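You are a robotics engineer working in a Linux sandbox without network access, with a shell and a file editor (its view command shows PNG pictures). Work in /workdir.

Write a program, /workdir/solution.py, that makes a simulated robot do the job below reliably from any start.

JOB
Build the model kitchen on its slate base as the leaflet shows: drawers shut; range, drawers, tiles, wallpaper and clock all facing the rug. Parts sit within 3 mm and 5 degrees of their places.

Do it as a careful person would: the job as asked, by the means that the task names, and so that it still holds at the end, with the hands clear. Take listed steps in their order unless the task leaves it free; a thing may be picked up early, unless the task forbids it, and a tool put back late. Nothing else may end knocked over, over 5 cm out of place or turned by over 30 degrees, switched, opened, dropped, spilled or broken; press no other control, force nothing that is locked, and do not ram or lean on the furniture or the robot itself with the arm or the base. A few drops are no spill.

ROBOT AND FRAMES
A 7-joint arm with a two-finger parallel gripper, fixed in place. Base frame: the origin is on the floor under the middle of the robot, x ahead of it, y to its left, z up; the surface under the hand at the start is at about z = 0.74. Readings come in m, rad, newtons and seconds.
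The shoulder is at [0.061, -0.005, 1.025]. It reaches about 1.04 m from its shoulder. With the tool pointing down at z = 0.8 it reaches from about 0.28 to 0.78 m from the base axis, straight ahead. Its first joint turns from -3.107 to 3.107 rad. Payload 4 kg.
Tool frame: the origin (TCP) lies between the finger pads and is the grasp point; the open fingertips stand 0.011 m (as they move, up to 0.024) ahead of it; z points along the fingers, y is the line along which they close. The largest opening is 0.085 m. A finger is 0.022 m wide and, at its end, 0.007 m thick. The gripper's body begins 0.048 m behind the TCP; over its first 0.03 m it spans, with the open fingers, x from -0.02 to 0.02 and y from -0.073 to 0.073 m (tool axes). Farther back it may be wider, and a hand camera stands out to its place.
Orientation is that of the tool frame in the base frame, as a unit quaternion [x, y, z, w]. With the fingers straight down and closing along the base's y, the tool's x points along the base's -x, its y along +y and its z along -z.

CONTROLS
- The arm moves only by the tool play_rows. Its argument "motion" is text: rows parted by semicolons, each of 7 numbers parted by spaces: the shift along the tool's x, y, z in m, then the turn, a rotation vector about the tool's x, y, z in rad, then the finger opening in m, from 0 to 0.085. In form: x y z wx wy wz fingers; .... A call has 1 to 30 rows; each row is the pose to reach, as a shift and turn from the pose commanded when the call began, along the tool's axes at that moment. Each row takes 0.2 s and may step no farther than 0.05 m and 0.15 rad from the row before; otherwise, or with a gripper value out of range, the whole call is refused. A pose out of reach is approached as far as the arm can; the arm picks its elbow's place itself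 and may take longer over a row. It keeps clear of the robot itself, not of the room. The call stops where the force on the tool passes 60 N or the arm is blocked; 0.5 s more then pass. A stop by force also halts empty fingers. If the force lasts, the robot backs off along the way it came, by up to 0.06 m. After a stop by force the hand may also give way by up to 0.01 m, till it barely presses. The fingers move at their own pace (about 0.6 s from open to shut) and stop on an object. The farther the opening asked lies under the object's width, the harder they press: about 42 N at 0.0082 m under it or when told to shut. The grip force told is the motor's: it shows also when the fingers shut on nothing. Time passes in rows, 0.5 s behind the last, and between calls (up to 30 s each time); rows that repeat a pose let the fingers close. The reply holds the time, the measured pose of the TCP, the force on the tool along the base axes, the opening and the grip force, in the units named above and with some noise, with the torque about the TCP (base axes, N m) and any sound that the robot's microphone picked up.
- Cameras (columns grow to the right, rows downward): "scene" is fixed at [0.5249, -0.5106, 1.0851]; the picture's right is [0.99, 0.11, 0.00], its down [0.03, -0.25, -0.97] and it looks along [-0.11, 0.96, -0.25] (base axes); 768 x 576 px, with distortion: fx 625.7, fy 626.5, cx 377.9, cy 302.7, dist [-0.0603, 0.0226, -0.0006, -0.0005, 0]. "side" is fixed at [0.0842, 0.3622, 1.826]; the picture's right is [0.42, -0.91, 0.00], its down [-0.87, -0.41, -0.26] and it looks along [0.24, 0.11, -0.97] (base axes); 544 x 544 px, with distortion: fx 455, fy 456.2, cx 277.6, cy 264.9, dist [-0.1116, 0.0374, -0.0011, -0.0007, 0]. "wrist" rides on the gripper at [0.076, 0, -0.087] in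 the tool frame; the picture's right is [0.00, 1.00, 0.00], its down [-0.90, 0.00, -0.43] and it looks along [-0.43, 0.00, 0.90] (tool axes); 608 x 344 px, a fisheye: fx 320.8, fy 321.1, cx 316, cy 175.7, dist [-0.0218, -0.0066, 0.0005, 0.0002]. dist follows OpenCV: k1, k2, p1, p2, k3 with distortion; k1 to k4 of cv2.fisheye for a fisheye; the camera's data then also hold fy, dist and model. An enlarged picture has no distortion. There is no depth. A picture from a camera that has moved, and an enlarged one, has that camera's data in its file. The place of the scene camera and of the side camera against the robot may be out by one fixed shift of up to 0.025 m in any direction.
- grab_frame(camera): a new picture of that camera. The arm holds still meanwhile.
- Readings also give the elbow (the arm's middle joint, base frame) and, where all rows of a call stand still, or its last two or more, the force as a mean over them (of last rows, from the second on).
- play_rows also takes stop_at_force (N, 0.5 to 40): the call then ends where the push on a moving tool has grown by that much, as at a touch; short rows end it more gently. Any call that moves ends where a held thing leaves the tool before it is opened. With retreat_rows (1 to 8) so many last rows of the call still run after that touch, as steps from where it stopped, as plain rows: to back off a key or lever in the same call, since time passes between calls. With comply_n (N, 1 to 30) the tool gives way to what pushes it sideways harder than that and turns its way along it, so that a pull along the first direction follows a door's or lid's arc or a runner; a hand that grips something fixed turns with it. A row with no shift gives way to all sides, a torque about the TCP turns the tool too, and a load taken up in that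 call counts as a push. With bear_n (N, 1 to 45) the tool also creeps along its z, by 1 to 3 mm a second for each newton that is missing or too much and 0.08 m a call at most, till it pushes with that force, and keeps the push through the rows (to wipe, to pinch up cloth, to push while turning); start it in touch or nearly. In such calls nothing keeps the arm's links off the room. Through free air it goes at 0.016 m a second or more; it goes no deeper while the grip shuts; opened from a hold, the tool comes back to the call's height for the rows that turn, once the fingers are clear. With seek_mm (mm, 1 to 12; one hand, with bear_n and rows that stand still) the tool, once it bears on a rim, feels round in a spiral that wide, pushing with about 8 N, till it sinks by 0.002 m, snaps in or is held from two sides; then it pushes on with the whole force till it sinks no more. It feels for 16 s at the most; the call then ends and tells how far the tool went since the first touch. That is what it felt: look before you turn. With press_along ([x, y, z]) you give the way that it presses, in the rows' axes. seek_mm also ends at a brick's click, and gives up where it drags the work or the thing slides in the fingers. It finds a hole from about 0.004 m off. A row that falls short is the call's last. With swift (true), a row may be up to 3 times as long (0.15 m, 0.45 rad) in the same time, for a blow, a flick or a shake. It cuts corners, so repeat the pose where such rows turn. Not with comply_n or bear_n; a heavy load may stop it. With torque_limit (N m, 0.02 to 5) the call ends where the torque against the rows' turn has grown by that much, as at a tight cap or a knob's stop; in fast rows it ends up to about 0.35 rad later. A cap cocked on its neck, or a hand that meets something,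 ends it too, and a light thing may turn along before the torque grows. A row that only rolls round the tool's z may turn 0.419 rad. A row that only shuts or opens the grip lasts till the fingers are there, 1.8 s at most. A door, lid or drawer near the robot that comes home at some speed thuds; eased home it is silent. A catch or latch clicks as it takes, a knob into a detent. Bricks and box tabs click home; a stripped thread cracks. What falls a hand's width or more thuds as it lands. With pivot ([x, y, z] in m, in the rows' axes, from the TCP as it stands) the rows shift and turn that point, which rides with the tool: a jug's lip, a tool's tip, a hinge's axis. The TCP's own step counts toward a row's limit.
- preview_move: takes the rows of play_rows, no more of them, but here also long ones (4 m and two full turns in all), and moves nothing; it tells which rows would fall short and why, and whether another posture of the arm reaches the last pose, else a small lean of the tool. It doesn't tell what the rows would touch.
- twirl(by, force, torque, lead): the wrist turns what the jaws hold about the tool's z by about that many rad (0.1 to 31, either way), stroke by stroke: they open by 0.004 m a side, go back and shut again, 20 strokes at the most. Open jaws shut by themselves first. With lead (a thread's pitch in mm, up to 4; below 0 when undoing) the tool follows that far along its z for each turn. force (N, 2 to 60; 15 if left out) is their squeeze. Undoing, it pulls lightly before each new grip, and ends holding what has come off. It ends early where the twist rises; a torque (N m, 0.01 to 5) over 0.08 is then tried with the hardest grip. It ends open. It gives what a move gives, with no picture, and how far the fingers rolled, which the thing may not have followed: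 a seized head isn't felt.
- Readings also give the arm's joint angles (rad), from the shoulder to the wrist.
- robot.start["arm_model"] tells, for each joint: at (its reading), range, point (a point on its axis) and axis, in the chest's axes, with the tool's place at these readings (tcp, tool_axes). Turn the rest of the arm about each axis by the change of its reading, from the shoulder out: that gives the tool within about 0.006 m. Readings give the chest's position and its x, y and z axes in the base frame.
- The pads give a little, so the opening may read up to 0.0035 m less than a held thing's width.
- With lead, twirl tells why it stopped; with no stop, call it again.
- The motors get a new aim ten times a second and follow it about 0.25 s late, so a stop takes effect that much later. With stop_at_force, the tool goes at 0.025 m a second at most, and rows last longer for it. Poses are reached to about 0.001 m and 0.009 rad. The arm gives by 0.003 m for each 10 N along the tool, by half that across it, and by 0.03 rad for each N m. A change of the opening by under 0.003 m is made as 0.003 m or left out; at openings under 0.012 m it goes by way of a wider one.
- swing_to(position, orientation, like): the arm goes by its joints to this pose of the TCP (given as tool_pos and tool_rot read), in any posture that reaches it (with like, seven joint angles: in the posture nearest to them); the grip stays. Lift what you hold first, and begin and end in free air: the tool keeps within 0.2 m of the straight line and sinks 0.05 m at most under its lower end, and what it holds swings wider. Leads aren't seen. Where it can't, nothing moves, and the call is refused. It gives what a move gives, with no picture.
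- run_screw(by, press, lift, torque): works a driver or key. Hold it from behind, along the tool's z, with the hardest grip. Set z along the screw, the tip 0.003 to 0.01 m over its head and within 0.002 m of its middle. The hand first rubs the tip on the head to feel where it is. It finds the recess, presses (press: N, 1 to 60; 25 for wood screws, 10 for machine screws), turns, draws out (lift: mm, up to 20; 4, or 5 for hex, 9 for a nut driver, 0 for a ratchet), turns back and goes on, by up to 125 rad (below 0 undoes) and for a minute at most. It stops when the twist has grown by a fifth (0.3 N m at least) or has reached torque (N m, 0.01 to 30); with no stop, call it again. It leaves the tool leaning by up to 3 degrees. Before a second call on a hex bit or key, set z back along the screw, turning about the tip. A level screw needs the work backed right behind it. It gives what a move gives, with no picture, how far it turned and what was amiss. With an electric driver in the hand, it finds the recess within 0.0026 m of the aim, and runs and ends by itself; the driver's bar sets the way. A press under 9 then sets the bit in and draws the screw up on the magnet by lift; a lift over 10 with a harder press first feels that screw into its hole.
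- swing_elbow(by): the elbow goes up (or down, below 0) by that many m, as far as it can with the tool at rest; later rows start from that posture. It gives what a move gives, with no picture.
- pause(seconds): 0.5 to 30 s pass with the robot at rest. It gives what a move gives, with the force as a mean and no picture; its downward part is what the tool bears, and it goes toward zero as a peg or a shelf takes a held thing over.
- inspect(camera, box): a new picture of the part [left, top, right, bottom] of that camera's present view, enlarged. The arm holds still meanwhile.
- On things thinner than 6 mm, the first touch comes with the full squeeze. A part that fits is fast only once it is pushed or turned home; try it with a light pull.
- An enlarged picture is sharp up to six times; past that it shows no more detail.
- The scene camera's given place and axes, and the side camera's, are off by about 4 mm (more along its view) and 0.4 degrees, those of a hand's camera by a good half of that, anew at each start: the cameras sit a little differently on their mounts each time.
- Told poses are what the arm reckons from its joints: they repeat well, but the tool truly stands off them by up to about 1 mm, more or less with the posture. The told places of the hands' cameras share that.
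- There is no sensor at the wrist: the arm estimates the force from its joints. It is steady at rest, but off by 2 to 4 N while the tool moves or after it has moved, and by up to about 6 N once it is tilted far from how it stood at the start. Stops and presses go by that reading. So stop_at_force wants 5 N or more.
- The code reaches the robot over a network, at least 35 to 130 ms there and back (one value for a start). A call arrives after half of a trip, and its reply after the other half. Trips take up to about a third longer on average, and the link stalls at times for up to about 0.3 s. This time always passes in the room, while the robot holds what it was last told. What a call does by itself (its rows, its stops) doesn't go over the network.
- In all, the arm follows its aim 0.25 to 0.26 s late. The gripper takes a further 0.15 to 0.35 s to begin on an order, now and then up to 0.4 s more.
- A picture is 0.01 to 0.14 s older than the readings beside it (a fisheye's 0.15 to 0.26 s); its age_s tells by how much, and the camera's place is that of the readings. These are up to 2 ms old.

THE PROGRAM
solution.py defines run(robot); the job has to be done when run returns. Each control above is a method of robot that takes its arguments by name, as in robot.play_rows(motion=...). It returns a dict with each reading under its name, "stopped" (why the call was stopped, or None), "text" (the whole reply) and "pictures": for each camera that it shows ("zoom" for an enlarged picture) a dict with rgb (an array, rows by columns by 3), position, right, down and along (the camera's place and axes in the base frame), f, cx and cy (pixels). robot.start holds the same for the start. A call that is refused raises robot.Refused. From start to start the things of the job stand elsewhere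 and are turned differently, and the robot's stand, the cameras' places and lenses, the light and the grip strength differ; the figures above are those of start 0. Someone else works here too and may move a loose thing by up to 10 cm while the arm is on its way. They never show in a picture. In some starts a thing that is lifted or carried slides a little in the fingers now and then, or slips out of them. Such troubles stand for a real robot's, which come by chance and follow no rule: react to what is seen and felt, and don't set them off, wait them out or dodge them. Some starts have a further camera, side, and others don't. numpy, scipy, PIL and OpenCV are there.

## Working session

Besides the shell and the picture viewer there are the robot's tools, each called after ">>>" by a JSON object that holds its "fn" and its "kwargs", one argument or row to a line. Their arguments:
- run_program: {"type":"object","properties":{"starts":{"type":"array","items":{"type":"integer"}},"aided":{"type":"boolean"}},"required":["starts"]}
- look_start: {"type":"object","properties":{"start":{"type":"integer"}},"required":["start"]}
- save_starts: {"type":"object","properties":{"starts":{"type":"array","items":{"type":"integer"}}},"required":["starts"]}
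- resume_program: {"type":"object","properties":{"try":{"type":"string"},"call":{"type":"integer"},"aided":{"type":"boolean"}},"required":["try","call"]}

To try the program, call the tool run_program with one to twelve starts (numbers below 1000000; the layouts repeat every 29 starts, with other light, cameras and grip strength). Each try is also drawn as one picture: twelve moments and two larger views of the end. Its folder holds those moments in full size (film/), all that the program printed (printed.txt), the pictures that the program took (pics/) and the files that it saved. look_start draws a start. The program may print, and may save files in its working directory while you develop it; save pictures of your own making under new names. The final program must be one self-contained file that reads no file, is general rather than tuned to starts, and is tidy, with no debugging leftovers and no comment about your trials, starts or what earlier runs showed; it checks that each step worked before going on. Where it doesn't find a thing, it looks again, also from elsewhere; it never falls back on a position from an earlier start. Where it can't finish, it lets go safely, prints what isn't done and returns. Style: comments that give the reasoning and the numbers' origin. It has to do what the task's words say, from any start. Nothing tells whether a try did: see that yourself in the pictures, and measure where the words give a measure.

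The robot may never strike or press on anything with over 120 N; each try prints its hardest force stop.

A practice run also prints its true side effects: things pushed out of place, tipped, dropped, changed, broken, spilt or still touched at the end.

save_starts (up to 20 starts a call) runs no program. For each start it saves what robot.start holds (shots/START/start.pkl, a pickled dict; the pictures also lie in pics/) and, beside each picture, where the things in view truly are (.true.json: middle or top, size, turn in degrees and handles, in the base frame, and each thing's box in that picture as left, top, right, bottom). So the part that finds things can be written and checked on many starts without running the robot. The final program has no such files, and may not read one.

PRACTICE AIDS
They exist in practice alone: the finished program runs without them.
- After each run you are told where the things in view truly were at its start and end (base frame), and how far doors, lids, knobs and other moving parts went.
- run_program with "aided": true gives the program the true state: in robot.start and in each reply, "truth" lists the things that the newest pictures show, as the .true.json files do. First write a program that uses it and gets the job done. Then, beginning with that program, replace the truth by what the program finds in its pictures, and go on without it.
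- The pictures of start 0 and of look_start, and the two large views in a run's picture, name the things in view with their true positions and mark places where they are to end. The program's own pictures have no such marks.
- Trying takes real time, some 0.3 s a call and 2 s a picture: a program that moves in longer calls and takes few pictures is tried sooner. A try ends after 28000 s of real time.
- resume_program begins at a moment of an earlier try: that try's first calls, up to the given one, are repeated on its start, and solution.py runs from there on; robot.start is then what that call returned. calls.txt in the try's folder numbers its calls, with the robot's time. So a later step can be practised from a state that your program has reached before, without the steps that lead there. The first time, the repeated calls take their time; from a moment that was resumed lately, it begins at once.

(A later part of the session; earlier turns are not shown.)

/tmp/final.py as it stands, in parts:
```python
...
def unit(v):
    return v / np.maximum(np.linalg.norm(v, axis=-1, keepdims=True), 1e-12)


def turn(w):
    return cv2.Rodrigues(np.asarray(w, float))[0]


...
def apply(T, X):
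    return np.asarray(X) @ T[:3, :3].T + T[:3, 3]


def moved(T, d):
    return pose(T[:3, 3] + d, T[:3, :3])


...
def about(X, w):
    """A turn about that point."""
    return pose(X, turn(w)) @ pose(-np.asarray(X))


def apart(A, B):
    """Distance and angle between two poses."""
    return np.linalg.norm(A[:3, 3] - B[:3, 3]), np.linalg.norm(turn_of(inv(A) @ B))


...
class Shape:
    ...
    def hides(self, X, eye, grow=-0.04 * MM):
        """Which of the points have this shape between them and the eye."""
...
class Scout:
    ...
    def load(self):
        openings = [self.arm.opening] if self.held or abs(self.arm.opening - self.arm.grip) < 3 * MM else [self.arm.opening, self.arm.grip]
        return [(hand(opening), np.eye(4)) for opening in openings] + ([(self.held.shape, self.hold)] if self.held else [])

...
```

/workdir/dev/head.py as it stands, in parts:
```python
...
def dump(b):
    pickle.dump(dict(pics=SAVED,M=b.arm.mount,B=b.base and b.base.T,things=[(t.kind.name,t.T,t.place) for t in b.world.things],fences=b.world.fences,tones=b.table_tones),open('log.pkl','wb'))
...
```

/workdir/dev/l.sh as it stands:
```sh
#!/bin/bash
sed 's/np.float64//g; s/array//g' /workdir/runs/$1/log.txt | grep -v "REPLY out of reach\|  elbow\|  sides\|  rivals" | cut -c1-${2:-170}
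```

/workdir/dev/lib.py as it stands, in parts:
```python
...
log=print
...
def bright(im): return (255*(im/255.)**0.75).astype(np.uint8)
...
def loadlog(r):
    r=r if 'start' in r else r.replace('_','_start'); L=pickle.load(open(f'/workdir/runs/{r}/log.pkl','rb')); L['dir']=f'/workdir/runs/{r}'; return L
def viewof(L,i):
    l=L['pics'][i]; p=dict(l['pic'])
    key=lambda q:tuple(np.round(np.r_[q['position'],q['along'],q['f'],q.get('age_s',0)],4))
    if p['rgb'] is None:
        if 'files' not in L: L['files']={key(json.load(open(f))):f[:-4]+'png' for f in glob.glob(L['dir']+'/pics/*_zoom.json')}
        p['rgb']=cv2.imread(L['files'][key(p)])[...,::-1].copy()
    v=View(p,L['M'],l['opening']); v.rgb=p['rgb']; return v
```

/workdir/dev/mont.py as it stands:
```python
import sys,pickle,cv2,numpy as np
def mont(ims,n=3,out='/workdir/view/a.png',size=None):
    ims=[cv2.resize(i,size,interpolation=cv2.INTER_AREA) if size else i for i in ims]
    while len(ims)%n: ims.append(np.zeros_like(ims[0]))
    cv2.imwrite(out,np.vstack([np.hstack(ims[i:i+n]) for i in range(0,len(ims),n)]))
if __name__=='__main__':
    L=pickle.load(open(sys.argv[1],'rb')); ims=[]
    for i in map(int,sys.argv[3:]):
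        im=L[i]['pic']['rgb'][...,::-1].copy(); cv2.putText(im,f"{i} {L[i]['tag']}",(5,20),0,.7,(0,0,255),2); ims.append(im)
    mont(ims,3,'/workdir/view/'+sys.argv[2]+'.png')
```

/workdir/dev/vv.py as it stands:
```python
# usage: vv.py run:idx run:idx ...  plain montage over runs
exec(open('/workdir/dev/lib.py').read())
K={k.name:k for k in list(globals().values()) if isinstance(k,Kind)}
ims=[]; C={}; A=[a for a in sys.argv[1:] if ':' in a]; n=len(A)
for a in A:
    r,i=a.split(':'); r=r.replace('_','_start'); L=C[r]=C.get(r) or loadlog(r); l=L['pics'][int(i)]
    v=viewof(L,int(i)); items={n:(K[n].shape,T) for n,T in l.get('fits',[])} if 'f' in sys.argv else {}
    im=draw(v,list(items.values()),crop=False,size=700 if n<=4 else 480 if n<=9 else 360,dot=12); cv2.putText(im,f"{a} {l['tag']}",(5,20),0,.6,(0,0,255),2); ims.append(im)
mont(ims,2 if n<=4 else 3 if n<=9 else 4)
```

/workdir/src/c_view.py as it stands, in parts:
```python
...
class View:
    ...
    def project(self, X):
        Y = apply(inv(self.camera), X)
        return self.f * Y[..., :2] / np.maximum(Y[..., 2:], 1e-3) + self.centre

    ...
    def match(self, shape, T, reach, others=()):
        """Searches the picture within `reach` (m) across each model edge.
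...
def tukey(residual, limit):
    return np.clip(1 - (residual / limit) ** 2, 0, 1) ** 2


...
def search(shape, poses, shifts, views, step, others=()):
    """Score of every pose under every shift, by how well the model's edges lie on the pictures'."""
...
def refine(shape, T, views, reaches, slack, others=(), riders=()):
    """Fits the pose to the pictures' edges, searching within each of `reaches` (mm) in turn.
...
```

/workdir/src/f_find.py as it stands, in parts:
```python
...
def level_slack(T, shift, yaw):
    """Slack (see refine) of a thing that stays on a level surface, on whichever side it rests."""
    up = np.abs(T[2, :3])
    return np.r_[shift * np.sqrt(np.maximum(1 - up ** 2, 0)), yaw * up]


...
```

```bash
cd /workdir; cat > dev/roc.py <<'EOF'
exec(open('/workdir/dev/lib.py').read())
import re
K={k.name:k for k in list(globals().values()) if isinstance(k,Kind)}
def cases(run):
    L=loadlog(run); cp='stock'; cps={}; out=[]
    def things(n):
        if n not in cps:
            try: cps[n]=[(K[a].shape,d['T']) for a,d,_ in pickle.load(open(f"{L['dir']}/cp_{n}.pkl",'rb'))['things'] if a in K]
            except FileNotFoundError: cps[n]=[]
        return cps[n]
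    rows=[]; bad=False; pend=[]
    for line in open(L['dir']+'/log.txt'):
        m=re.search(r'CHECKPOINT (\w+)',line)
        if m:
            rows+=[(i,n,cp) for i,n in pend]; pend=[]; cp=m[1]
        if 'TROUBLE' in line:
            if run=='045_6' and ('mantel' in line or 'range' in line) and len([r for r in rows if r[1]=='mantel'])<8: rows+=[(i,n,cp) for i,n in pend]
            pend=[]
        m=re.search(r'(?:fit|slotted)#(\d+) ([a-z ]+) \d',line)
        if m and (int(m[1]),m[2]) not in pend: pend.append((int(m[1]),m[2]))
    for i,n,cp in rows:
        e=L['pics'][i]
        if e['tag'] not in('study','take','seat','mantel','stage','drawer','panel') or n in('nut','hinge','base'): continue
        Ts=[T for a,T in e['fits'] if a==n]
        yield L,i,n,Ts,things(cp),e['tag']
if __name__=='__main__':
    rng=np.random.default_rng(0); data=[]
    for run in sys.argv[1:]:
        for L,i,n,Ts,th,tag in cases(run):
            if n in('drawer','carcass') and rng.random()<0.75: continue
            v=viewof(L,i); sh=K[n].shape
            def oth(T): return [(s,U) for s,U in th if not(s is sh and np.linalg.norm(U[:3,3]-T[:3,3])<0.015)]
            T=max(Ts[:2] if tag=='study' else Ts[-1:],key=lambda T:refine(sh,T,[v],(0.8,),np.zeros(6),oth(T)).share)
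            c=v.project(apply(T,sh.middle))
            if tag=='study' and np.abs(c-304).max()>100: continue
            data.append((run,i,n,tag,T,oth(T)))
    pickle.dump([(a,b,c,d,e,[(next(k for k in K if K[k].shape is s),U) for s,U in f]) for a,b,c,d,e,f in data],open('dev/roc.pkl','wb')); print(len(data))
EOF
python3 dev/roc.py 045_6 045_13 045_3 045_8 045_11 044_14
```

```text
620
```

```bash
cd /workdir; cat > dev/roc2.py <<'EOF'
exec(open('/workdir/dev/lib.py').read())
K={k.name:k for k in list(globals().values()) if isinstance(k,Kind)}
D=pickle.load(open('dev/roc.pkl','rb')); rng=np.random.default_rng(1); LL={}; out=[]
def rim(shape,T,v,i):
    eye=apply(inv(T),v.eye); s=unit(eye-shape.p[i]); a,b=np.sum(shape.n1[i]*s,1),np.sum(shape.n2[i]*s,1)
    sil=(a>0)!=(b>0)
    o=unit(shape.n1[i]+shape.n2[i]); o=unit(o-s*np.sum(o*s,1)[:,None])
    far=shape.p[i]+o*1.0*MM-s*0.3
    return sil, sil&~shape.hides(far,eye)
def score(sh,T,v,oth):
    r={}
    for name,reach in(('a',0.8*MM),('b',max(0.8*MM,3*np.linalg.norm(T[:3,3]-v.eye)/v.f))):
        i,X,n,off,w,l=v.match(sh,T,reach,oth)
        if len(i)<6: return None
        q=np.sqrt(w)*tukey(off,reach); sil,outer=rim(sh,T,v,i); paint=sh.bright[i].any(1)
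        r[name]=np.sum(l*q)/l.sum()
        ww=l*np.where(outer|paint,1,0.33); r[name+'o']=np.sum(ww*q)/ww.sum()
    return r
for run,i,n,tag,T,oth in D:
    L=LL[run]=LL.get(run) or loadlog(run); v=viewof(L,i); L['pics'][i]['pic']['rgb']=None
    k=K[n]; sh=k.shape; oth=[(K[a].shape,U) for a,U in oth]
    for pos in(1,0,0):
        U=T if pos else moved(about(T[:3,3],EZ*rng.uniform(-.5,.5))@T,turn(EZ*rng.uniform(0,7))@EX*rng.uniform(0.012,0.05))
        f=refine(sh,U,[v],(4,3)+CLOSE_FIT,level_slack(U,3*MM,0.06*(k.turns!=ROUND)),oth)
        if not pos and apart(f.T,T)[0]<4*MM: continue
        r=score(sh,f.T,v,oth)
        if r and f.length>2*min(sh.radius,0.05): out.append((run,i,n,tag,pos,r))
pickle.dump(out,open('dev/roc2.pkl','wb'))
for n in sorted({o[2] for o in out}):
    s=f'{n[:6]:7}'
    for key in out[0][5]:
        P=[o[5][key] for o in out if o[2]==n and o[4]]; N=[o[5][key] for o in out if o[2]==n and not o[4]]
        s+=f' | {key} {min(P):.2f} {np.percentile(P,10):.2f} / {np.percentile(N,90):.2f} {max(N):.2f}'
    print(s,len(P))
EOF
time python3 dev/roc2.py
```

```text
carcas  | a 0.44 0.60 / 0.38 0.59 | ao 0.38 0.59 / 0.38 0.64 | b 0.45 0.60 / 0.40 0.59 | bo 0.38 0.59 / 0.40 0.64 98
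clock   | a 0.75 0.79 / 0.34 0.43 | ao 0.74 0.78 / 0.33 0.46 | b 0.75 0.79 / 0.34 0.43 | bo 0.74 0.78 / 0.33 0.46 30
drawer  | a 0.68 0.76 / 0.37 0.52 | ao 0.52 0.77 / 0.37 0.49 | b 0.68 0.76 / 0.38 0.52 | bo 0.52 0.77 / 0.38 0.49 68
hotpla  | a 0.77 0.83 / 0.39 0.51 | ao 0.71 0.80 / 0.39 0.51 | b 0.77 0.83 / 0.39 0.51 | bo 0.71 0.80 / 0.39 0.51 71
mantel  | a 0.52 0.71 / 0.30 0.41 | ao 0.49 0.76 / 0.29 0.43 | b 0.60 0.79 / 0.39 0.56 | bo 0.61 0.81 / 0.38 0.52 78
plant   | a 0.84 0.87 / 0.41 0.49 | ao 0.87 0.92 / 0.41 0.50 | b 0.84 0.87 / 0.41 0.49 | bo 0.87 0.92 / 0.41 0.50 25
rack    | a 0.47 0.52 / 0.26 0.54 | ao 0.42 0.61 / 0.26 0.52 | b 0.75 0.79 / 0.39 0.65 | bo 0.76 0.81 / 0.39 0.62 30
range   | a 0.58 0.61 / 0.36 0.51 | ao 0.52 0.56 / 0.34 0.52 | b 0.67 0.71 / 0.41 0.53 | bo 0.63 0.68 / 0.39 0.54 36
scone   | a 0.84 0.91 / 0.40 0.66 | ao 0.84 0.90 / 0.40 0.64 | b 0.84 0.91 / 0.40 0.66 | bo 0.84 0.90 / 0.40 0.64 36
tile p  | a 0.51 0.65 / 0.44 0.52 | ao 0.32 0.70 / 0.43 0.48 | b 0.60 0.80 / 0.57 0.64 | bo 0.42 0.81 / 0.55 0.64 30
vase    | a 0.74 0.75 / 0.37 0.44 | ao 0.77 0.81 / 0.35 0.47 | b 0.74 0.75 / 0.37 0.44 | bo 0.77 0.81 / 0.35 0.47 30
wallpa  | a 0.70 0.73 / 0.35 0.39 | ao 0.65 0.68 / 0.34 0.39 | b 0.91 0.92 / 0.54 0.60 | bo 0.89 0.90 / 0.52 0.62 12
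workto  | a 0.79 0.84 / 0.39 0.65 | ao 0.78 0.85 / 0.39 0.70 | b 0.79 0.84 / 0.39 0.65 | bo 0.74 0.85 / 0.39 0.70 71
real	0m56.960s
user	0m55.776s
sys	0m1.263s
```

```bash
cd /workdir; dev/l.sh 045_start11 200 | awk '/=== 19/{f=1} f' | grep -v audit | head -75
```

```text
[1919] === 19 wallpaper wall
[1949]   fit#321 rack 0.54 2107 [-0.66 -0.57  0.  ] 0.2 
[1949]   fit#321 wallpaper wall 0.77 1555 [ 0.6  -1.08 -0.  ] 0.3 lean 0.19
[1949] plan wallpaper wall 1 0.016
[1949]   nip 1 20.0 20.0
[1966]   fit#322 rack 0.69 954 [-0.68 -0.18 -0.  ] 0.1 
[1966]   fit#322 wallpaper wall 0.86 345 [ 0.05  0.24 -0.  ] -0.0 lean 0.12
[1968]   fit#323 rack 0.66 1838 [ 0.    0.06 -0.  ] 0.0 
[1968]   fit#323 wallpaper wall 0.85 698 [ 0.05  0.03 -0.  ] -0.0 lean 0.14
[1976]   gripped 8.4 9.451080695795499 9.7 [-0.95 -1.14 -0.26]
[1979]   panel#324 0.53 178 [ 0.  -0.6  0. ] [-0.72 -0.52  0.29] 7.9
[1979]   notch [ 1.46 -2.85 -0.43] [-0.51 -0.43  0.53] [-1.1  -0.03 -1.24]
[1983]   panel#325 0.65 131 [0.   0.16 0.  ] [ 0.99  0.32 -0.14] 7.2
[1983]   notch [-0.05  5.35  5.1 ] [ 1.5   0.48 -0.38] [ 1.54 -1.63  3.61]
[1986]   touched [-0.58  1.56 -0.73] [-0.28 -0.81  6.69]
[1991]   gripped 7.2 7.0 20.5 [-1.44 -0.42  1.01]
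[1994]   panel#326 0.65 96 [ 0.    0.07 -0.  ] [0.8  4.23 0.11] 6.7
[1994]   low way None
[2006]   panel#327 0.56 77 [0.   0.03 0.  ] [0.22 4.6  0.1 ] 6.7
[2007]   fit#328 base 0.67 411 [-0.62 -0.42 -0.  ] -0.3 
[2010]   touched [-1.19 -0.28 -1.84] [0.3  0.51 4.16]
[2012]   panel#329 0.67 112 [ 0.   -0.07  0.  ] [ 0.37 -7.07 -0.16] 6.7
[2018]   fit#330 base 0.67 868 [0.76 0.63 0.  ] 0.2 
[2019]   panel#331 0.79 105 [-0.    0.14  0.  ] [0.66 0.35 0.04] 6.7
[2020]   corner [-4.04  1.39 19.18] [0.19 1.83 0.02]
[2022]   feel [ 0.  0. -0.] [-2.    2.87  7.58] [-1.96  2.85 12.87]
[2026]   feel [ 0.28  0.28 -0.  ] [-1.94  2.7   5.97] [-2.58  2.06 12.1 ]
[2028]   feel [-0.28 -0.28  0.  ] [-1.77  1.85  4.97] [-2.18  1.53 10.68]
[2032]   feel [ 0.57  0.56 -0.  ] [-1.17  2.33  4.23] [-2.17  0.87  8.15]
[2034]   feel [-0.57 -0.56  0.  ] [-0.36  0.36  3.51] [-1.82  1.82  7.79]
[2038]   feel [ 0.92  0.92 -0.  ] [-1.06  2.68  2.53] [-2.07  2.19  6.28]
[2040]   feel [-0.92 -0.92  0.  ] [-0.46 -0.95  2.09] [-1.49  1.46  4.44]
[2040] TROUBLE the wallpaper wall does not go into its place
[2050] === 19 wallpaper wall
[2050]   low way (4, (0.012))
[2052]   panel#332 0.73 116 [-0.    0.06  0.  ] [ 0.14 -3.16  0.03] 6.7
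[2054]   fit#333 base 0.81 227 [-0.07 -0.38  0.  ] 0.1 
[2057]   touched [ 0.38 -0.46 -3.78] [ 0.33 -0.35 -0.33]
[2059]   touched [-1.12  0.07 -3.2 ] [ 0.52 -0.75 -0.49]
[2061]   touched [ 0.34 -0.7  -3.25] [-0.02 -0.51 -0.31]
[2062]   touched [-0.66  0.71 -3.05] [-0.03 -0.63  0.9 ]
[2062] TROUBLE the wallpaper wall finds no footing
[2068] === 19 wallpaper wall
[2068]   low way (4, (0.023))
[2071]   panel#334 0.57 125 [-0.   -0.09  0.  ] [-0.29 -3.56 -0.02] 6.7
[2072]   fit#335 base 0.55 439 [ 0.25  0.3  -0.  ] -0.1 
[2075]   touched [0.84 0.88 1.11] [-1.81 -0.65  5.05]
[2077]   panel#336 0.59 132 [ 0.    0.01 -0.  ] [-0.02 -3.55 -0.  ] 6.7
[2081]   fit#337 base 0.75 954 [-0.26 -0.26  0.  ] 0.1 
[2083]   panel#338 0.61 137 [-0.   -0.21  0.  ] [-0.03 -1.33 -0.08] 7.2
[2085]   fit#339 base 0.77 1399 [-0.04 -0.01  0.  ] -0.0 
[2089]   touched [-0.24  1.97  2.28] [-1.45 -0.69  6.74]
[2091]   panel#340 0.60 143 [-0.    0.14 -0.  ] [-0.14 -3.41  0.11] 7.2
[2096]   fit#341 base 0.79 1907 [0.06 0.05 0.  ] -0.0 
[2097]   panel#342 0.59 149 [-0.   -0.13  0.  ] [-0.39 -1.74 -0.06] 7.2
[2099]   fit#343 base 0.76 2265 [ 0.01 -0.03  0.  ] 0.0 
[2104]   touched [0.96 1.37 1.68] [-1.47  0.43  6.79]
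[2105]   panel#344 0.46 152 [0.  0.1 0. ] [-0.4  -0.96  0.06] 7.2
[2105] TROUBLE the wallpaper wall does not show in the fingers
[2107]   short None [0.   0.01] [-1.9 -0.7  5.7]
[2108] STOP [0.621, 0.885, 0.115, 0.806, -0.342, 1.541, -1.299] [ 0.59  0.89  0.    0.81 -0.25  1.52 -1.34] [ 0.71  0.62  0.95  0.25  0.04 -1.49] ((0.004185253112721754), (0.013192661887714488))
[2108] TROUBLE the arm stopped (short of its aim)
[2110]   short None [0.   0.01] [-0.7 -0.7 -0.3]
[2111] STOP [0.63, 0.888, 0.122, 0.773, -0.328, 1.573, -1.309] [ 0.59  0.88  0.    0.77 -0.25  1.56 -1.36] [ 0.71  0.62  0.97  0.25  0.04 -1.49] ((0.004592045297373242), (0.008721588764646591))
[2111] TROUBLE the arm stopped (short of its aim)
[2128] === 19 wallpaper wall
[2128]   low way (8, (0.006))
[2131]   panel#345 0.58 152 [ 0.    0.07 -0.  ] [-0.37 -1.03  0.05] 6.7
[2132]   fit#346 base 0.86 308 [-0.22 -0.01  0.  ] 0.2 
[2135]   REPLY stopped in row 4 the force on the tool changed by as much as was asked; the commanded pose now lies on the row's line, as far along as the tool got
[2135]   short stopped in row 4: the force on the tool changed by as much as was asked; the commanded pose now lies on the row's line, as far along as the tool got [0.02 0.  ] [ 0.4  0.1 -1.7]
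[2137]   touched [-1.44  3.54 12.11] [ 0.41 -0.03 -1.5 ]
[2138]   panel#347 0.70 141 [-0.   0.2 -0. ] [-0.66 -0.59  0.21] 6.7
[2142]   fit#348 base 0.66 1058 [0.44 0.17 0.  ] -0.1 
[2143]   panel#349 0.69 149 [ 0.   -0.04  0.  ] [-0.04  1.    0.04] 6.7
```

```bash
cd /workdir; dev/l.sh 045_start13 200 | awk '/=== 19/{f=1} f' | grep -v audit | head -90
```

```text
[3051] === 19 wallpaper wall
[3086]   fit#410 rack 0.51 1989 [-5.03  3.58 -0.  ] -0.9 
[3086]   fit#410 wallpaper wall 0.69 1607 [ 0.29  0.64 -0.02] -0.2 lean -2.99
[3086] plan wallpaper wall 1 0.016
[3086]   nip 1 14.0 20.0
[3104]   fit#411 rack 0.58 949 [-0.32 -0.48 -0.  ] 0.4 
[3104]   fit#411 wallpaper wall 0.69 306 [ 1.22 -1.21 -0.  ] -0.4 lean -1.29
[3106]   fit#412 rack 0.61 1835 [-0.   -0.01 -0.  ] -0.2 
[3106]   fit#412 wallpaper wall 0.66 635 [ 0.19  0.07 -0.01] 0.1 lean -1.24
[3112]   gripped 4.9 8.585599421086782 0.5 [-0.1   1.21  4.39]
[3112] TROUBLE the wallpaper wall is not in the fingers
[3144] group rack [((0.59), ([0.3 , 0.16, 0.  ])), ((0.37), ([ 5.33, -5.16,  0.  ])), ((0.28), ([-24.97, -23.89,   0.  ])), ((0.23), ([-41.59, -42.98,   0.  ]))]
[3161]   fit#418 wallpaper wall 0.59 1602 [-0.53  0.63 -0.  ] -0.1 lean -3.05
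[3161] === 19 wallpaper wall
[3179]   fit#420 rack 0.52 2054 [-0.21  0.12 -0.  ] 0.1 
[3179]   fit#420 wallpaper wall 0.58 1601 [ 0.25 -0.04 -0.01] 0.0 lean -2.95
[3179] plan wallpaper wall 1 0.016
[3179]   nip 1 14.0 20.0
[3183]   fit#421 rack 0.57 946 [-0.12 -0.16 -0.  ] 0.2 
[3183]   fit#421 wallpaper wall 0.66 309 [ 1.2  -1.66  0.01] -0.2 lean -1.29
[3186]   fit#422 rack 0.58 1844 [-0.35 -0.18  0.  ] -0.3 
[3186]   fit#422 wallpaper wall 0.61 473 [-0.46  1.23  0.02] 0.1 lean 2.00
[3191]   gripped 4.3 8.585599421086782 0.2 [-0.51  1.4   0.15]
[3191] TROUBLE the wallpaper wall is not in the fingers
[3220] group rack [((0.6), ([0.59, 0.16, 0.  ])), ((0.38), ([ 3.19, -2.6 ,  0.  ])), ((0.27), ([-24.44, -23.7 ,   0.  ])), ((0.23), ([-41.65, -43.04,   0.  ]))]
[3236]   fit#428 wallpaper wall 0.62 1601 [-0.45  0.94 -0.01] 0.0 lean -2.97
[3236] === 19 wallpaper wall
[3254]   fit#430 rack 0.55 2054 [-0.1   0.24 -0.  ] 0.0 
[3254]   fit#430 wallpaper wall 0.72 1596 [-0.19 -0.59  0.  ] 0.2 lean -2.96
[3254] plan wallpaper wall 1 0.016
[3254]   nip 1 14.0 20.0
[3258]   fit#431 rack 0.58 932 [-0.17 -0.24 -0.  ] 0.3 
[3258]   fit#431 wallpaper wall 0.67 298 [-0.45  0.33  0.  ] -0.5 lean -1.28
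[3261]   fit#432 rack 0.60 1817 [ 0.07  0.13 -0.  ] -0.2 
[3261]   fit#432 wallpaper wall 0.68 620 [-0.01  0.1  -0.  ] 0.2 lean -1.27
[3266]   gripped 3.5 8.585599421086782 0.6 [0.47 0.9  3.26]
[3266] TROUBLE the wallpaper wall is not in the fingers
[3298] group rack [((0.5), ([0.4 , 0.23, 0.  ])), ((0.31), ([ 20.27, -20.65,   0.  ])), ((0.25), ([ -7.15, -42.81,   0.  ])), ((0.24), ([-42.56, -43.56,   0.  ]))]
[3314]   fit#438 wallpaper wall 0.59 1565 [-0.63  0.4   0.01] -0.1 lean 0.34
[3525]   fit#448 base 0.60 7289 [-0.46  0.47  0.  ] -0.0 
[3525]   fit#448 tile panel 0.62 273 [ 1.01 -0.19  0.01] -0.0 lean -0.09
[3525]   fit#448 mantel 0.74 3855 [-0.28  0.19  0.02] 0.0 
[3525]   fit#448 clock 0.67 700 [-0.01 -0.71 -0.  ] 0.7 
[3525]   fit#448 clock 0.65 516 [ 0.13 -0.56 -0.  ] 1.7 
[3525]   fit#448 vase 0.54 426 [0.63 0.29 0.  ] 0.0 
[3525]   fit#448 plant 0.80 201 [-0.1   0.38  0.  ] 0.0 
[3525]   fit#448 hotplate lid 0.58 891 [ 0.    0.02 -0.  ] 0.0 
[3525]   fit#448 hotplate lid 0.59 1118 [-0.21  0.2  -0.  ] 0.0 
[3525]   fit#448 scone board 0.62 620 [ 0.51  0.28 -0.  ] 0.0 
[3525]   fit#448 worktop 0.66 1260 [0.24 0.68 0.  ] 0.1 
[3525]   fit#448 worktop 0.74 1333 [ 0.58  0.31 -0.  ] 0.0 
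[3525]   fit#448 drawer 0.66 584 [-0.05  0.47  0.  ] -0.3 
[3525]   fit#448 drawer 0.70 572 [-0.02  0.35 -0.  ] -0.2 
[3525]   fit#448 drawer 0.66 566 [-0.09  0.81 -0.  ] -0.1 
[3525]   fit#448 drawer 0.76 495 [ 0.18  0.57 -0.  ] -0.5 
[3525]   fit#448 drawer 0.78 491 [ 0.16  0.37 -0.  ] -0.2 
[3525]   fit#448 drawer 0.76 493 [ 0.01  0.49 -0.  ] -0.6 
[3525] === 19 wallpaper wall
[3574]   fit#450 rack 0.55 1862 [-0.03 -0.07 -0.  ] -0.0 
[3574]   fit#450 wallpaper wall 0.69 1731 [ 0.25 -0.11  0.01] 0.2 lean 0.44
[3574] plan wallpaper wall 1 0.016
[3574]   nip 1 9.0 20.0
[3579]   fit#451 rack 0.63 881 [-0.14 -0.31  0.  ] -0.1 
[3579]   fit#451 wallpaper wall 0.86 304 [-0.14 -0.1  -0.  ] 0.0 lean 0.05
[3582]   fit#452 rack 0.55 1601 [-0.07  0.12  0.  ] 0.0 
[3582]   fit#452 wallpaper wall 0.81 609 [-0.05 -0.03 -0.  ] -0.0 lean 0.05
[3588]   gripped 7.2 7.9583703023009695 25.0 [ 0.5   0.93 -0.26]
[3591]   panel#453 0.75 142 [ 0.   -0.29 -0.01] [ 0.71 -0.41 -0.04] 7.2
[3591]   notch [ 2.71 -0.22 -0.89] [ 0.63 -0.39  0.1 ] [ 0.87  0.15 -1.74]
[3596]   panel#454 0.73 132 [0.   0.14 0.  ] [-0.18  0.05 -0.04] 7.2
[3596]   notch [ 1.2  -2.63 -0.1 ] [-0.25  0.09 -0.24] [ 0.86  0.79 -0.96]
[3599]   touched [-0.32  1.07 -0.66] [ 0.59 -1.99  2.46]
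[3605]   gripped 6.7 7.0 27.8 [0.32 1.15 0.63]
[3608]   panel#455 0.77 110 [ 0.   -0.06  0.  ] [-0.04  0.23  0.09] 6.7
[3608]   low way (32, (0.012))
[3619]   panel#456 0.80 110 [ 0.   -0.08  0.  ] [-0.07 -0.06  0.06] 6.7
[3621]   fit#457 base 0.75 533 [ 0.91 -0.5   0.  ] -0.1 
[3625]   touched [0.89 1.   2.46] [0.01 0.27 5.98]
[3627]   panel#458 0.85 109 [0. 0. 0.] [ 0.43  0.13 -0.04] 6.7
[3633]   fit#459 base 0.72 1040 [ 0.1  -0.06  0.  ] -0.0 
[3634]   panel#460 0.87 113 [-0.    0.02 -0.  ] [-0.04 -0.95  0.03] 6.7
[3637]   fit#461 base 0.71 1669 [ 0.08 -0.02  0.  ] 0.0 
[3641]   touched [-0.03  0.4  -0.73] [-0.34  0.22  1.79]
[3643]   panel#462 0.83 111 [ 0.    0.01 -0.  ] [-0.21  0.61 -0.  ] 6.7
[3648]   fit#463 base 0.70 2139 [-0.03 -0.03  0.  ] -0.0 
[3649]   panel#464 0.84 111 [ 0.    0.01 -0.  ] [-0.01 -0.02 -0.01] 6.7
[3651]   corner [-3.2  -0.21 19.13] [-0.04  1.38 -0.03]
[3653]   feel [ 0.  0. -0.] [-0.11  0.21 -0.87] [ 0.37  0.4  -2.11]
[3656]   ease 4 [-0.96  0.06 -0.27] [-0.03  0.26 -0.03] [ 0.    0.22 -2.76]
[3658]   ease 7 [-0.94 -0.06 -0.58] [0.09 0.1  0.12] [ 0.08  0.91 -3.56]
```

```bash
cd /workdir; python3 dev/vv.py f 045_13:410 045_13:411 045_13:412 045_13:452
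```

```text
(no output)
```

View /workdir/view/a.png

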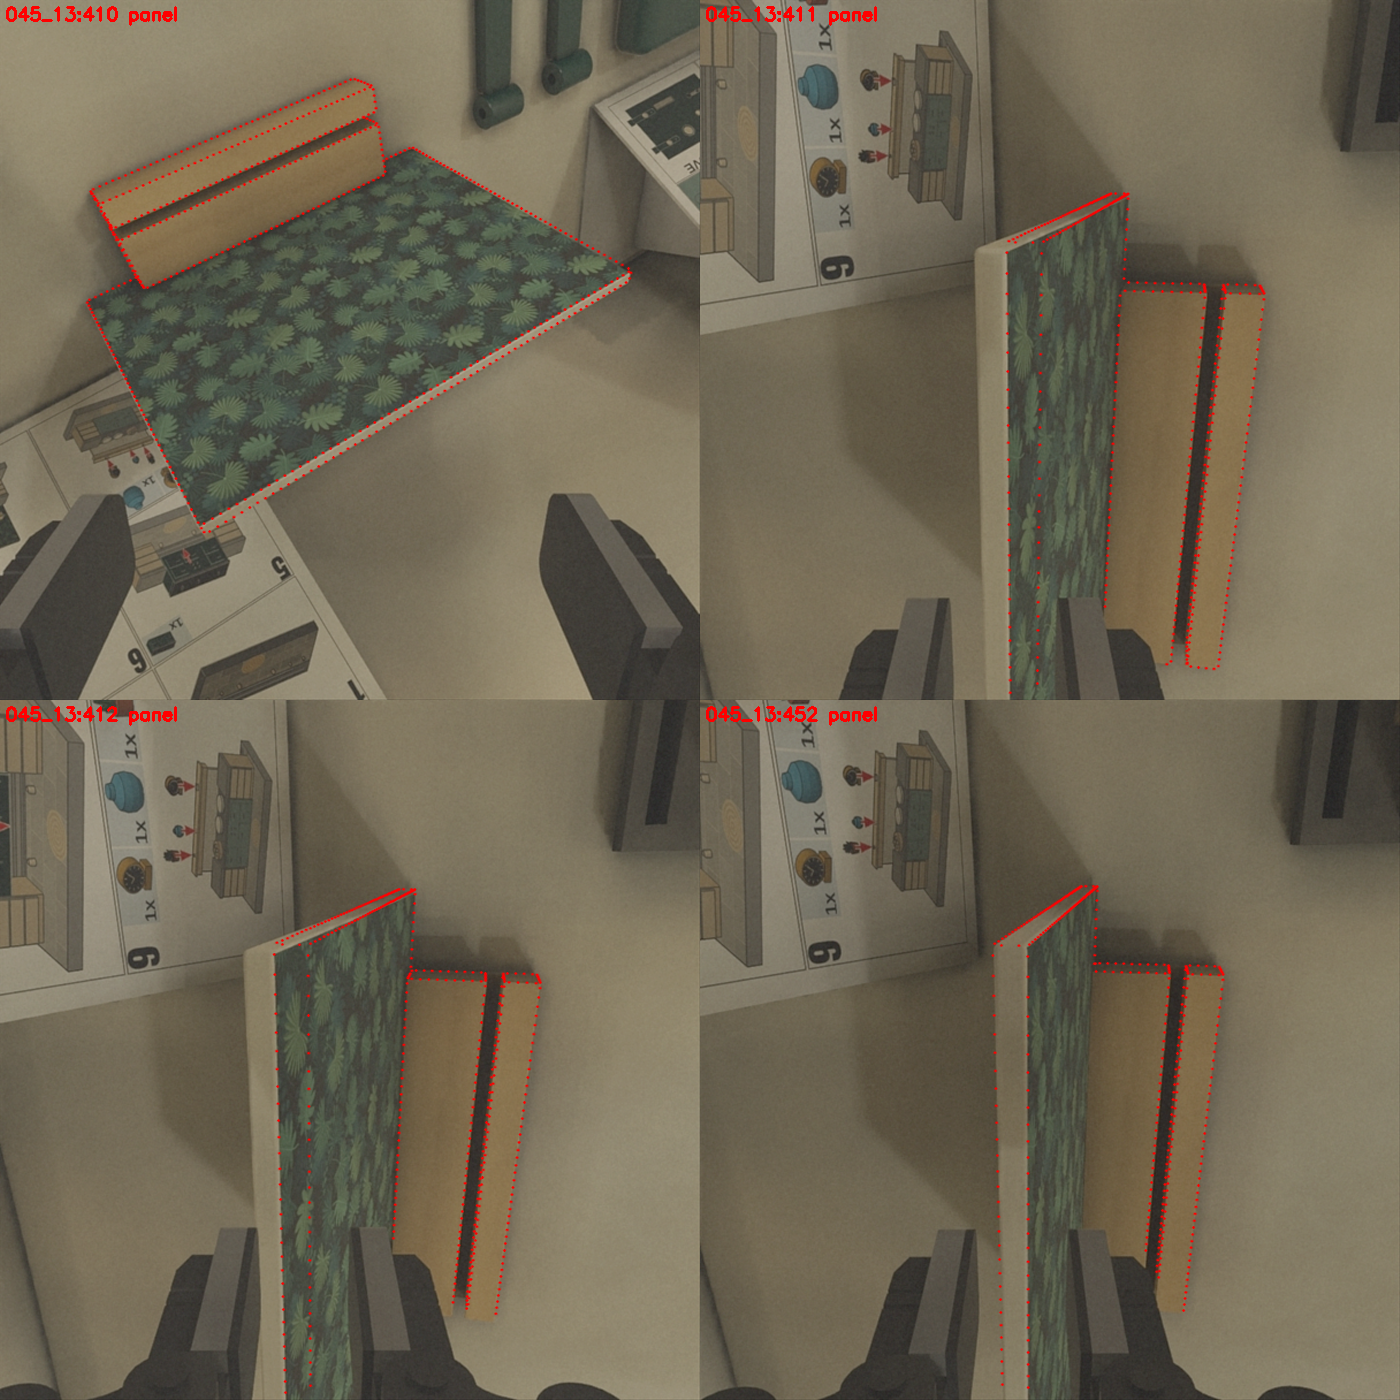

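```bash
cd /workdir; dev/l.sh 045_start13 190 | grep -v " fit#\|marks\|held#\|CHECK\|audit" | sed -n '22,100p'
```

```text
[221] clock 0.49 -> clock 0.74 [188.23 114.85]
[236] hotplate lid 0.74 -> hotplate lid 0.75 [-405.48   76.39]
[247] hotplate lid 0.62 -> hotplate lid 0.81 [-219.11  -73.08]
[247] nut 0.72 -> nut 0.72 [-478.41  -70.41]
[247] nut 0.63 -> nut 0.63 [-540.66  -70.62]
[247] nut 0.60 -> nut 0.60 [-478.45  -10.29]
[247] nut 0.52 -> nut 0.52 [-536.52  -10.4 ]
[247] COMPARE ['carc 0.2mm 180deg']
[247] === 0 carcass
[265] plan carcass 0.05 [ 0.    0.   62.44] [ 0.  0. -1.] 0.078 0.07
[282]   gripped 58.0 58.0 22.5 [-0.19  1.32 -1.54]
[285]   low way (32, (0.039))
[311]   feel [0. 0. 0.] [-0.1  -0.87 -0.43] [-0.43  0.16 -0.11]
[320] BUILT 0 carcass [-0.57 -0.53  0.  ] 0.0
[320] === 1 carcass
[365] swing rack 1 12.0 [125.     0.    48.93] [-0.64  0.   -0.77] -0.0
[388]   swung [-0.6  0.4 -1.2]
[415] group rack [((0.4), ([ 0.17, -2.74, -0.  ])), ((0.4), ([50.92,  2.32,  0.  ]))]
[450] stage carcass 1.7 [-0.16  0.41 -0.9 ] -24 [0. 0. 1.] [0. 0. 1.]
[473]   gripped 51.3 47.0 27.9 [-0.4   0.89  3.71]
[475]   low way (37, (0.199))
[498]   short None [0. 0.] [ 0.7 -2.2  4.1]
[499] STOP [1.464, 0.958, -0.154, 1.166, -0.016, 1.0, 1.621] [ 1.54  0.96  0.    1.17 -0.16  1.    1.71] [ 1.61  0.62  0.8   0.14 -0.03  1.55] ((0.00437143242093327), (0.004409424294488949))
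[499] TROUBLE the arm stopped (short of its aim)
[502]   short None [0.   0.01] [ 0.  -1.5 -1.7]
[503] STOP [1.468, 0.942, -0.155, 1.152, -0.012, 1.035, 1.611] [ 1.54  0.93  0.    1.16 -0.16  1.04  1.7 ] [ 1.61  0.62  0.82  0.14 -0.03  1.55] ((0.004048962869607496), (0.00431113411400588
[503] TROUBLE the arm stopped (short of its aim)
[504]   low way (21, (0.0))
[514] TROUBLE the carcass does not show in the fingers
[516] let down carcass
[516]   low way (4, (0.0))
[523]   REPLY stopped in row 16 the force on the tool changed by as much as was asked; the commanded pose now lies on the row's line, as far along as the tool got
[523]   short stopped in row 16: the force on the tool changed by as much as was asked; the commanded pose now lies on the row's line, as far along as the tool got [0.01 0.  ] [-0.7  0.6  0.
[527] TROUBLE the carcass has been let down as it hung
[573] hunt#39 carcass 0.84 -> 0.49 [-377.24  -69.45   26.45] up [ 0.61  0.26 -0.75]
[613] hunt#42 carcass 0.43 -> 0.28 [-336.83   52.28   71.35] up [0.05 1.   0.  ]
[743] hunt#54 carcass 0.75 -> 0.74 [-409.4  -18.5   14.5] up [0. 0. 1.]
[743] === 1 carcass
[788] swing rack 1 -7.8043658618993845 [125.     0.    48.93] [-0.64  0.   -0.77] -0.0
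[816]   swung [-1.  -1.2  0. ]
[848] group rack [((0.46), ([-2.17,  0.57,  0.  ])), ((0.3), ([-42.08, -36.8 ,   0.  ])), ((0.26), ([164.62, 144.13,   0.  ]))]
[858] TROUBLE the wallpaper wall has been moved
[881] group rack [((0.5), ([ 2.64,  1.85, -0.  ])), ((0.32), ([-36.73, -40.18,  -0.  ])), ((0.21), ([ 72.13, 234.91,  -0.  ]))]
[900] === 1 carcass
[921] plan carcass 0.12 [ 0.    0.   62.44] [ 0.  0. -1.] 0.078 0.07
[937]   gripped 58.0 58.0 22.9 [ 0.11  0.03 -0.15]
[940]   low way (49, (0.059))
[956]   REPLY stopped in row 7 the held thing left the tool; the commanded pose is now the measured one
[956]   short stopped in row 7: the held thing left the tool; the commanded pose is now the measured one [0. 0.] [-0.1  0.7 -0.9]
[958] STOP [0.843, 0.67, 0.164, 1.543, -0.119, 0.935, 0.133] [0.74 0.67 0.   1.54 0.01 0.92 0.04] [ 0.74  0.51  0.86 -0.   -0.    0.04] ((0.00301435889094684), (0.003261243623835908))
[958] TROUBLE the arm stopped (stopped in row 7: the held thing left the tool; the commanded pose is now the measured one)
[959] DROPPED carcass at [94.35 15.67 69.5 ]
[1028] hunt#83 carcass 0.59 -> 0.67 [92.3   3.13 34.38] up [-0.98  0.22  0.03]
[1028] === 1 carcass
[1097] plan carcass 0.98 [-7.38  0.   71.88] [ 0.71  0.   -0.71] 0.067 0.059
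[1119]   gripped 47.3 47.0 27.9 [0.6  0.53 0.94]
[1121]   low way (30, (0.0))
[1150]   feel [0. 0. 0.] [0.17 0.12 0.53] [-1.69  2.32  2.46]
[1157] BUILT 1 carcass [-0.39 -0.53  0.  ] -0.3
[1157] === 2 drawer
[1177] plan drawer 0.59 [  0.   -21.5   21.97] [ 0.  0. -1.] 0.0746 0.0666
[1193]   gripped 54.8 54.6 27.5 [ 0.36  0.21 -0.6 ]
[1196]   low way (34, (0.0))
[1211] SLID 0.80 [ 1.17 -0.04  0.45] [-0.   -3.52 -0.05]
[1223]   inside 0.003 [ 0.25 -0.19 -0.49] [0.72 0.42 1.29]
[1226]   inside 0.009 [ 0.27 -0.36 -0.24] [-0.01 -0.86 -1.18]
[1230]   inside 0.023 [-0.33 -0.07  0.26] [-0.31  0.32 -1.92]
[1241]   pushed [-0.    0.03  0.62] [-0.28  1.03  0.25]
[1247] BUILT 2 drawer [ 0.12 -0.17  0.  ] 0.1
[1247] === 3 drawer
[1271] plan drawer 0.67 [  0.   -21.5   21.97] [ 0.  0. -1.] 0.0746 0.0666
[1286]   gripped 54.8 54.6 27.1 [1.32 0.21 0.88]
[1289]   low way (48, (0.012))
[1318]   inside 0.003 [-0.6  -0.22 -0.79] [-0.28  0.52 -1.32]
[1321]   inside 0.009 [-0.1   0.06  0.42] [-0.12  0.45 -1.39]
[1325]   inside 0.029 [0.3  0.23 0.01] [ 0.39  0.19 -1.37]
[1335]   pushed [0.   0.34 0.52] [-0.48  0.66  1.45]
[1342] BUILT 3 drawer [0.08 0.13 0.  ] -0.2
[1342] === 4 drawer
```

```bash
cd /workdir; cat src/e_world.py
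```

```text
# ---------------------------------------------------------------- what stands where, and ways through it

class Trouble(Exception):
    """A step did not go as planned."""


class Thing:
    def __init__(self, kind, T):
        self.kind, self.shape, self.T = kind, kind.shape, T
        self.place = None  # its number in PLACES once it is built in

    @property
    def centre(self):
        return apply(self.T, self.shape.middle)

    @property
    def body(self):
        return self.shape, self.T


SIGHT = CAMERA[:3, :3] @ unit(np.array([0, -0.16, 1]))  # the middle of what the fingers leave free
GAZES = np.array([(0, 0, 0, side, -lean, roll) for lean in np.arange(-0.45, 1.1, 0.1) for side in np.arange(-3, 4) * 0.2
                  for roll in np.arange(-6, 7) * 0.47])
GAZE_AXES = np.array([from_polar(gaze)[:3, :3] for gaze in GAZES])
CRUISE_MARGIN, LOW_MARGIN = 12 * MM, 7 * MM
SWEEP = np.array([0.5, 1, 1, 0.2, 0.2, 0.13])  # how far a unit of each polar number moves the hand's corners


def lowest(bodies):
    return min(apply(T, shape.corners)[:, 2].min() for shape, T in bodies)


def unwound(T):
    """Polar numbers whose roll counts on as the wrist's last joint does."""
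    c, q = polar(T), joints(T)
    return c if q is None else np.r_[c[:5], q[6] + wrap(c[5] - q[6])]


class World:
    def __init__(self):
        self.things = []
        self.fences = {}  # planes (inward normal, a point) beyond which the room is unknown
        self.table = None  # lines (outward normal, offset) within which there is table for sure
        self.random = np.random.default_rng(0)

    def add(self, kind, T):
        self.things.append(Thing(kind, T))
        return self.things[-1]

    def all(self, kind):
        return [thing for thing in self.things if thing.kind is kind]

    def supposing(self, things, D=None):
        """A copy of the world in which these things have been moved by D, or are gone."""
        world = copy.copy(self)
        world.things = [thing for thing in self.things if thing not in things]
        world.things += [Thing(thing.kind, D @ thing.T) for thing in things if D is not None]
        return world

    def bodies(self, *but):
        return [thing.body for thing in self.things if thing not in but]

    def clearance(self, bodies, limit, but=()):
        """The least gap between these bodies and the other things, or `limit` if all are wider."""
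        others = self.bodies(*but)
        centres = np.array([apply(T, shape.middle) for shape, T in others]).reshape(-1, 3)
        radii = np.array([shape.radius for shape, _ in others])
        for shape, T in bodies:
            corners = apply(T, shape.corners)
            limit = min(limit, *(((corners - point) @ normal).min() for normal, point in self.fences.values()), np.inf)
            away = np.linalg.norm(centres - centres.clip(corners.min(0), corners.max(0)), axis=1) - radii
            for k in np.flatnonzero(away < max(limit, 0)):
                limit = gap(shape, T, *others[k], limit)
        return limit

    def route(self, start, goal, load, floor, but=()):
        """Legs of tool poses that take the load (shapes with their poses in the tool frame) to the goal.

        Legs are straight in polar numbers, so they curve round the robot. Trees of legs grow from
        both ends, first upwards, until a free leg joins them.
        """
        def at(T):
            return [(shape, T @ G) for shape, G in load]

        ends = np.array([unwound(start), unwound(goal)])
        tight = np.array([self.clearance(at(T), CRUISE_MARGIN, but) for T in (start, goal)]) - MM
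        low = np.array([lowest(at(T)) for T in (start, goal)]) - 2 * MM

        def leg(a, b):
            count = int(np.linalg.norm((b - a) * SWEEP) / 0.012) + 1
            return a + (b - a) * (np.arange(1, count + 1) / count)[:, None]

        def free(a, b):
            for c in self.random.permutation(leg(a, b)):
                # Where an end is tight or low, the way may be so too, but only close to that end.
                T, gone = from_polar(c), np.linalg.norm((c - ends) * SWEEP, axis=1)
                margin = min(CRUISE_MARGIN, *(tight + 0.1 * gone))
                if joints(T) is None and gone[0] > 0.03 or lowest(at(T)) < min(floor, *(low + 0.3 * gone)):
                    return False
                if self.clearance(at(T), margin, but) < margin:
                    return False
            return True

        trees = [[ends[0]]], [[ends[1]]]
        way = list(ends) if free(*ends) else None
        for k in range(1500 * (way is None)):
            mine, theirs = trees[k % 2], trees[1 - k % 2]
            some = [mine[j] for j in self.random.integers(len(mine), size=5)]
            if k < 12:
                path, step = mine[0], np.array([0, 0, 0.04 * (1 + k // 2), 0, 0, 0])
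            elif k % 6 < 4:  # short steps climb out of a narrow place
                path, step = max(some, key=lambda path: min(path[-1][2], 1.05)), [0, 0, 0.02, 0, 0, 0] + self.random.normal(0, 0.012, 6) / SWEEP
            else:
                path, easy = some[0], np.r_[some[0][-1][0], 0.5, 1.05, 0, 0, some[0][-1][5]]
                step = self.random.random(6) * (easy - path[-1]) + self.random.normal(0, 0.08 * self.random.random(), 6) / SWEEP
            path = path + [path[-1] + step]
            if free(*path[-2:]):
                mine.append(path)
                near = sorted(theirs, key=lambda other: np.linalg.norm((other[-1] - path[-1]) * SWEEP))[:6]
                other = next((other for other in near if free(path[-1], other[-1])), None)
                if other is not None:
                    way = (path + other[::-1])[::1 - 2 * (k % 2)]
                    break
        if way is None:
            raise Trouble("no free way")
        legs = []
        while len(way) > 1:
            k = next(k for k in range(len(way) - 1, 0, -1) if k == 1 or free(way[0], way[k]))
            legs.append([from_polar(c) for c in leg(way[0], way[k])[::-2][::-1]])
            way = way[k:]
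        return legs

    def inland(self, X):
        """How far the points are from where the table may end."""
        return -(X[..., :2] @ self.table[:, :2].T + self.table[:, 2]).max(-1)

    def harm(self, X, radius):
        """A measure of the harm done if a thing of that radius falls at these points: on other things, or off the table."""
        harm = 1 + 30 * np.clip(1 - (self.inland(X) - radius) / 0.08, 0, 2) ** 2
        for shape, T in self.bodies():
            corners = apply(T, shape.corners)
            sides = ConvexHull(corners[:, :2]).equations
            away = (X[..., :2] @ sides[:, :2].T + sides[:, 2]).max(-1) - radius
            height = min(corners[:, 2].max() - TABLE, 0.15)
            harm += (3 + 60 * height) * np.clip(1 - away / (0.01 + 0.4 * height), 0, 1)
        return harm

    def low_route(self, start, goal, load, floor, wanted):
        """Tool poses that keep the last shape of the load low, and over bare table where that can be done.

        Many ways round two corners are graded from above; the best is then raised wherever it is not free.
        """
        def at(T):
            return [(shape, T @ G) for shape, G in load]

        shape, hold = load[-1]
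        a, b = (apply(T @ hold, shape.middle) for T in (start, goal))
        ends, (first, last) = np.array([unwound(start), unwound(goal)]), np.linspace(a, b, 4)[1:3]
        bends = self.random.normal(size=(400, 2, 3)) * [1, 1, 0] * np.linspace(0, 0.12, 400)[:, None, None] + [first, last]
        corners = np.concatenate([np.tile(a, (400, 1, 1)), bends, np.tile(b, (400, 1, 1))], 1)
        lengths = np.linalg.norm(np.diff(corners[..., :2], axis=1), axis=2) + 1e-6
        harm = self.harm(np.linspace(corners[:, :-1], corners[:, 1:], 15), min(shape.radius, 0.04)).mean(0)
        tight = np.array([self.clearance(at(T), wanted) for T in (start, goal)]) - MM
        yaw = np.sum((ends[1] - ends[0])[[0, 5]])
        for k, level in itertools.product(np.argsort(np.sum(harm * lengths, 1))[:12], (True, False)):
            gone = np.r_[0, np.cumsum(lengths[k])]
            shares = np.linspace(0, 1, int(np.hypot(gone[-1], np.linalg.norm((ends[1] - ends[0])[3:] * SWEEP[3:])) / 0.012) + 3)
            way = []
            for s in shares:
                X = np.array([np.interp(s * gone[-1], gone, corners[k, :, j]) for j in range(3)])
                # Turning about the upright keeps the load level; where the arm cannot do that, its own lean counts.
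                T = spin(EZ * s * yaw) @ between(start, spin(EZ * -yaw) @ goal, s) if level else from_polar(ends[0] + s * (ends[1] - ends[0]))
                T = moved(T, X - apply(T @ hold, shape.middle))
                T = moved(T, EZ * (floor - lowest(at(T))))
                margin = min(wanted, *(tight + 0.1 * gone[-1] * np.array([s, 1 - s])))
                while T[2, 3] < 1.3 and self.clearance(at(T), margin) < margin:
                    T = moved(T, EZ * 5 * MM)
                way.append(T)
            # Each step is made at the height of its higher end, and rising begins ahead of time.
            z = np.array([T[2, 3] for T in way])
            z[[0, -1]] = start[2, 3], goal[2, 3]
            z = (z - 0.025 * np.maximum(np.abs(np.subtract.outer(*[np.arange(len(z))] * 2)) - 1, 0)).max(1)
            way = [moved(T, EZ * (height - T[2, 3])) for T, height in zip(way, z)]
            if all(joints(T) is not None for T in way[1:]):
                return way + [goal]
        return None

    def viewpoint(self, points, far, towards, start, floor, but=()):
        """A free tool pose that shows the points from about `far` away, in about the direction `towards`."""
        X = points.mean(0)
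        axes = turn(EZ * polar(pose(X))[0]) @ GAZE_AXES
        cost = np.arccos(np.clip(axes @ SIGHT @ -unit(towards), -1, 1))
        cost += 0.08 * np.abs(GAZES[:, 5] - polar(start)[5]) + 0.15 * np.hypot(GAZES[:, 3], GAZES[:, 4])
        stretches = 1.12 ** np.arange(8)
        cost = cost[:, None] + np.log(stretches)
        best, least = None, np.inf
        for k, j in zip(*np.unravel_index(np.argsort(cost, axis=None), cost.shape)):
            if cost[k, j] > min(least, 2.5):
                break
            eye = X - axes[k] @ SIGHT * far * stretches[j]
            T = pose(eye - axes[k] @ CAMERA[:3, 3], axes[k])
            bodies = [(hand(WIDE_OPEN), T)]
            # With the elbow bent by more than 2.2 rad the arm comes near the robot's body.
            if T[2, 3] < floor or (q := joints(T)) is None or q[3] > 2.2 or lowest(bodies) < floor:
                continue
            if self.clearance(bodies, 2 * CRUISE_MARGIN) > 1.5 * CRUISE_MARGIN:
                hidden = np.zeros(len(points), bool)
                for shape, U in self.bodies(*but):
                    hidden |= shape.hides(apply(inv(U), points), apply(inv(U), eye))
                if cost[k, j] + 2 * hidden.mean() < least:
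                    best, least = T, cost[k, j] + 2 * hidden.mean()
        if best is None:
            raise Trouble("no place to look from")
        return best
```

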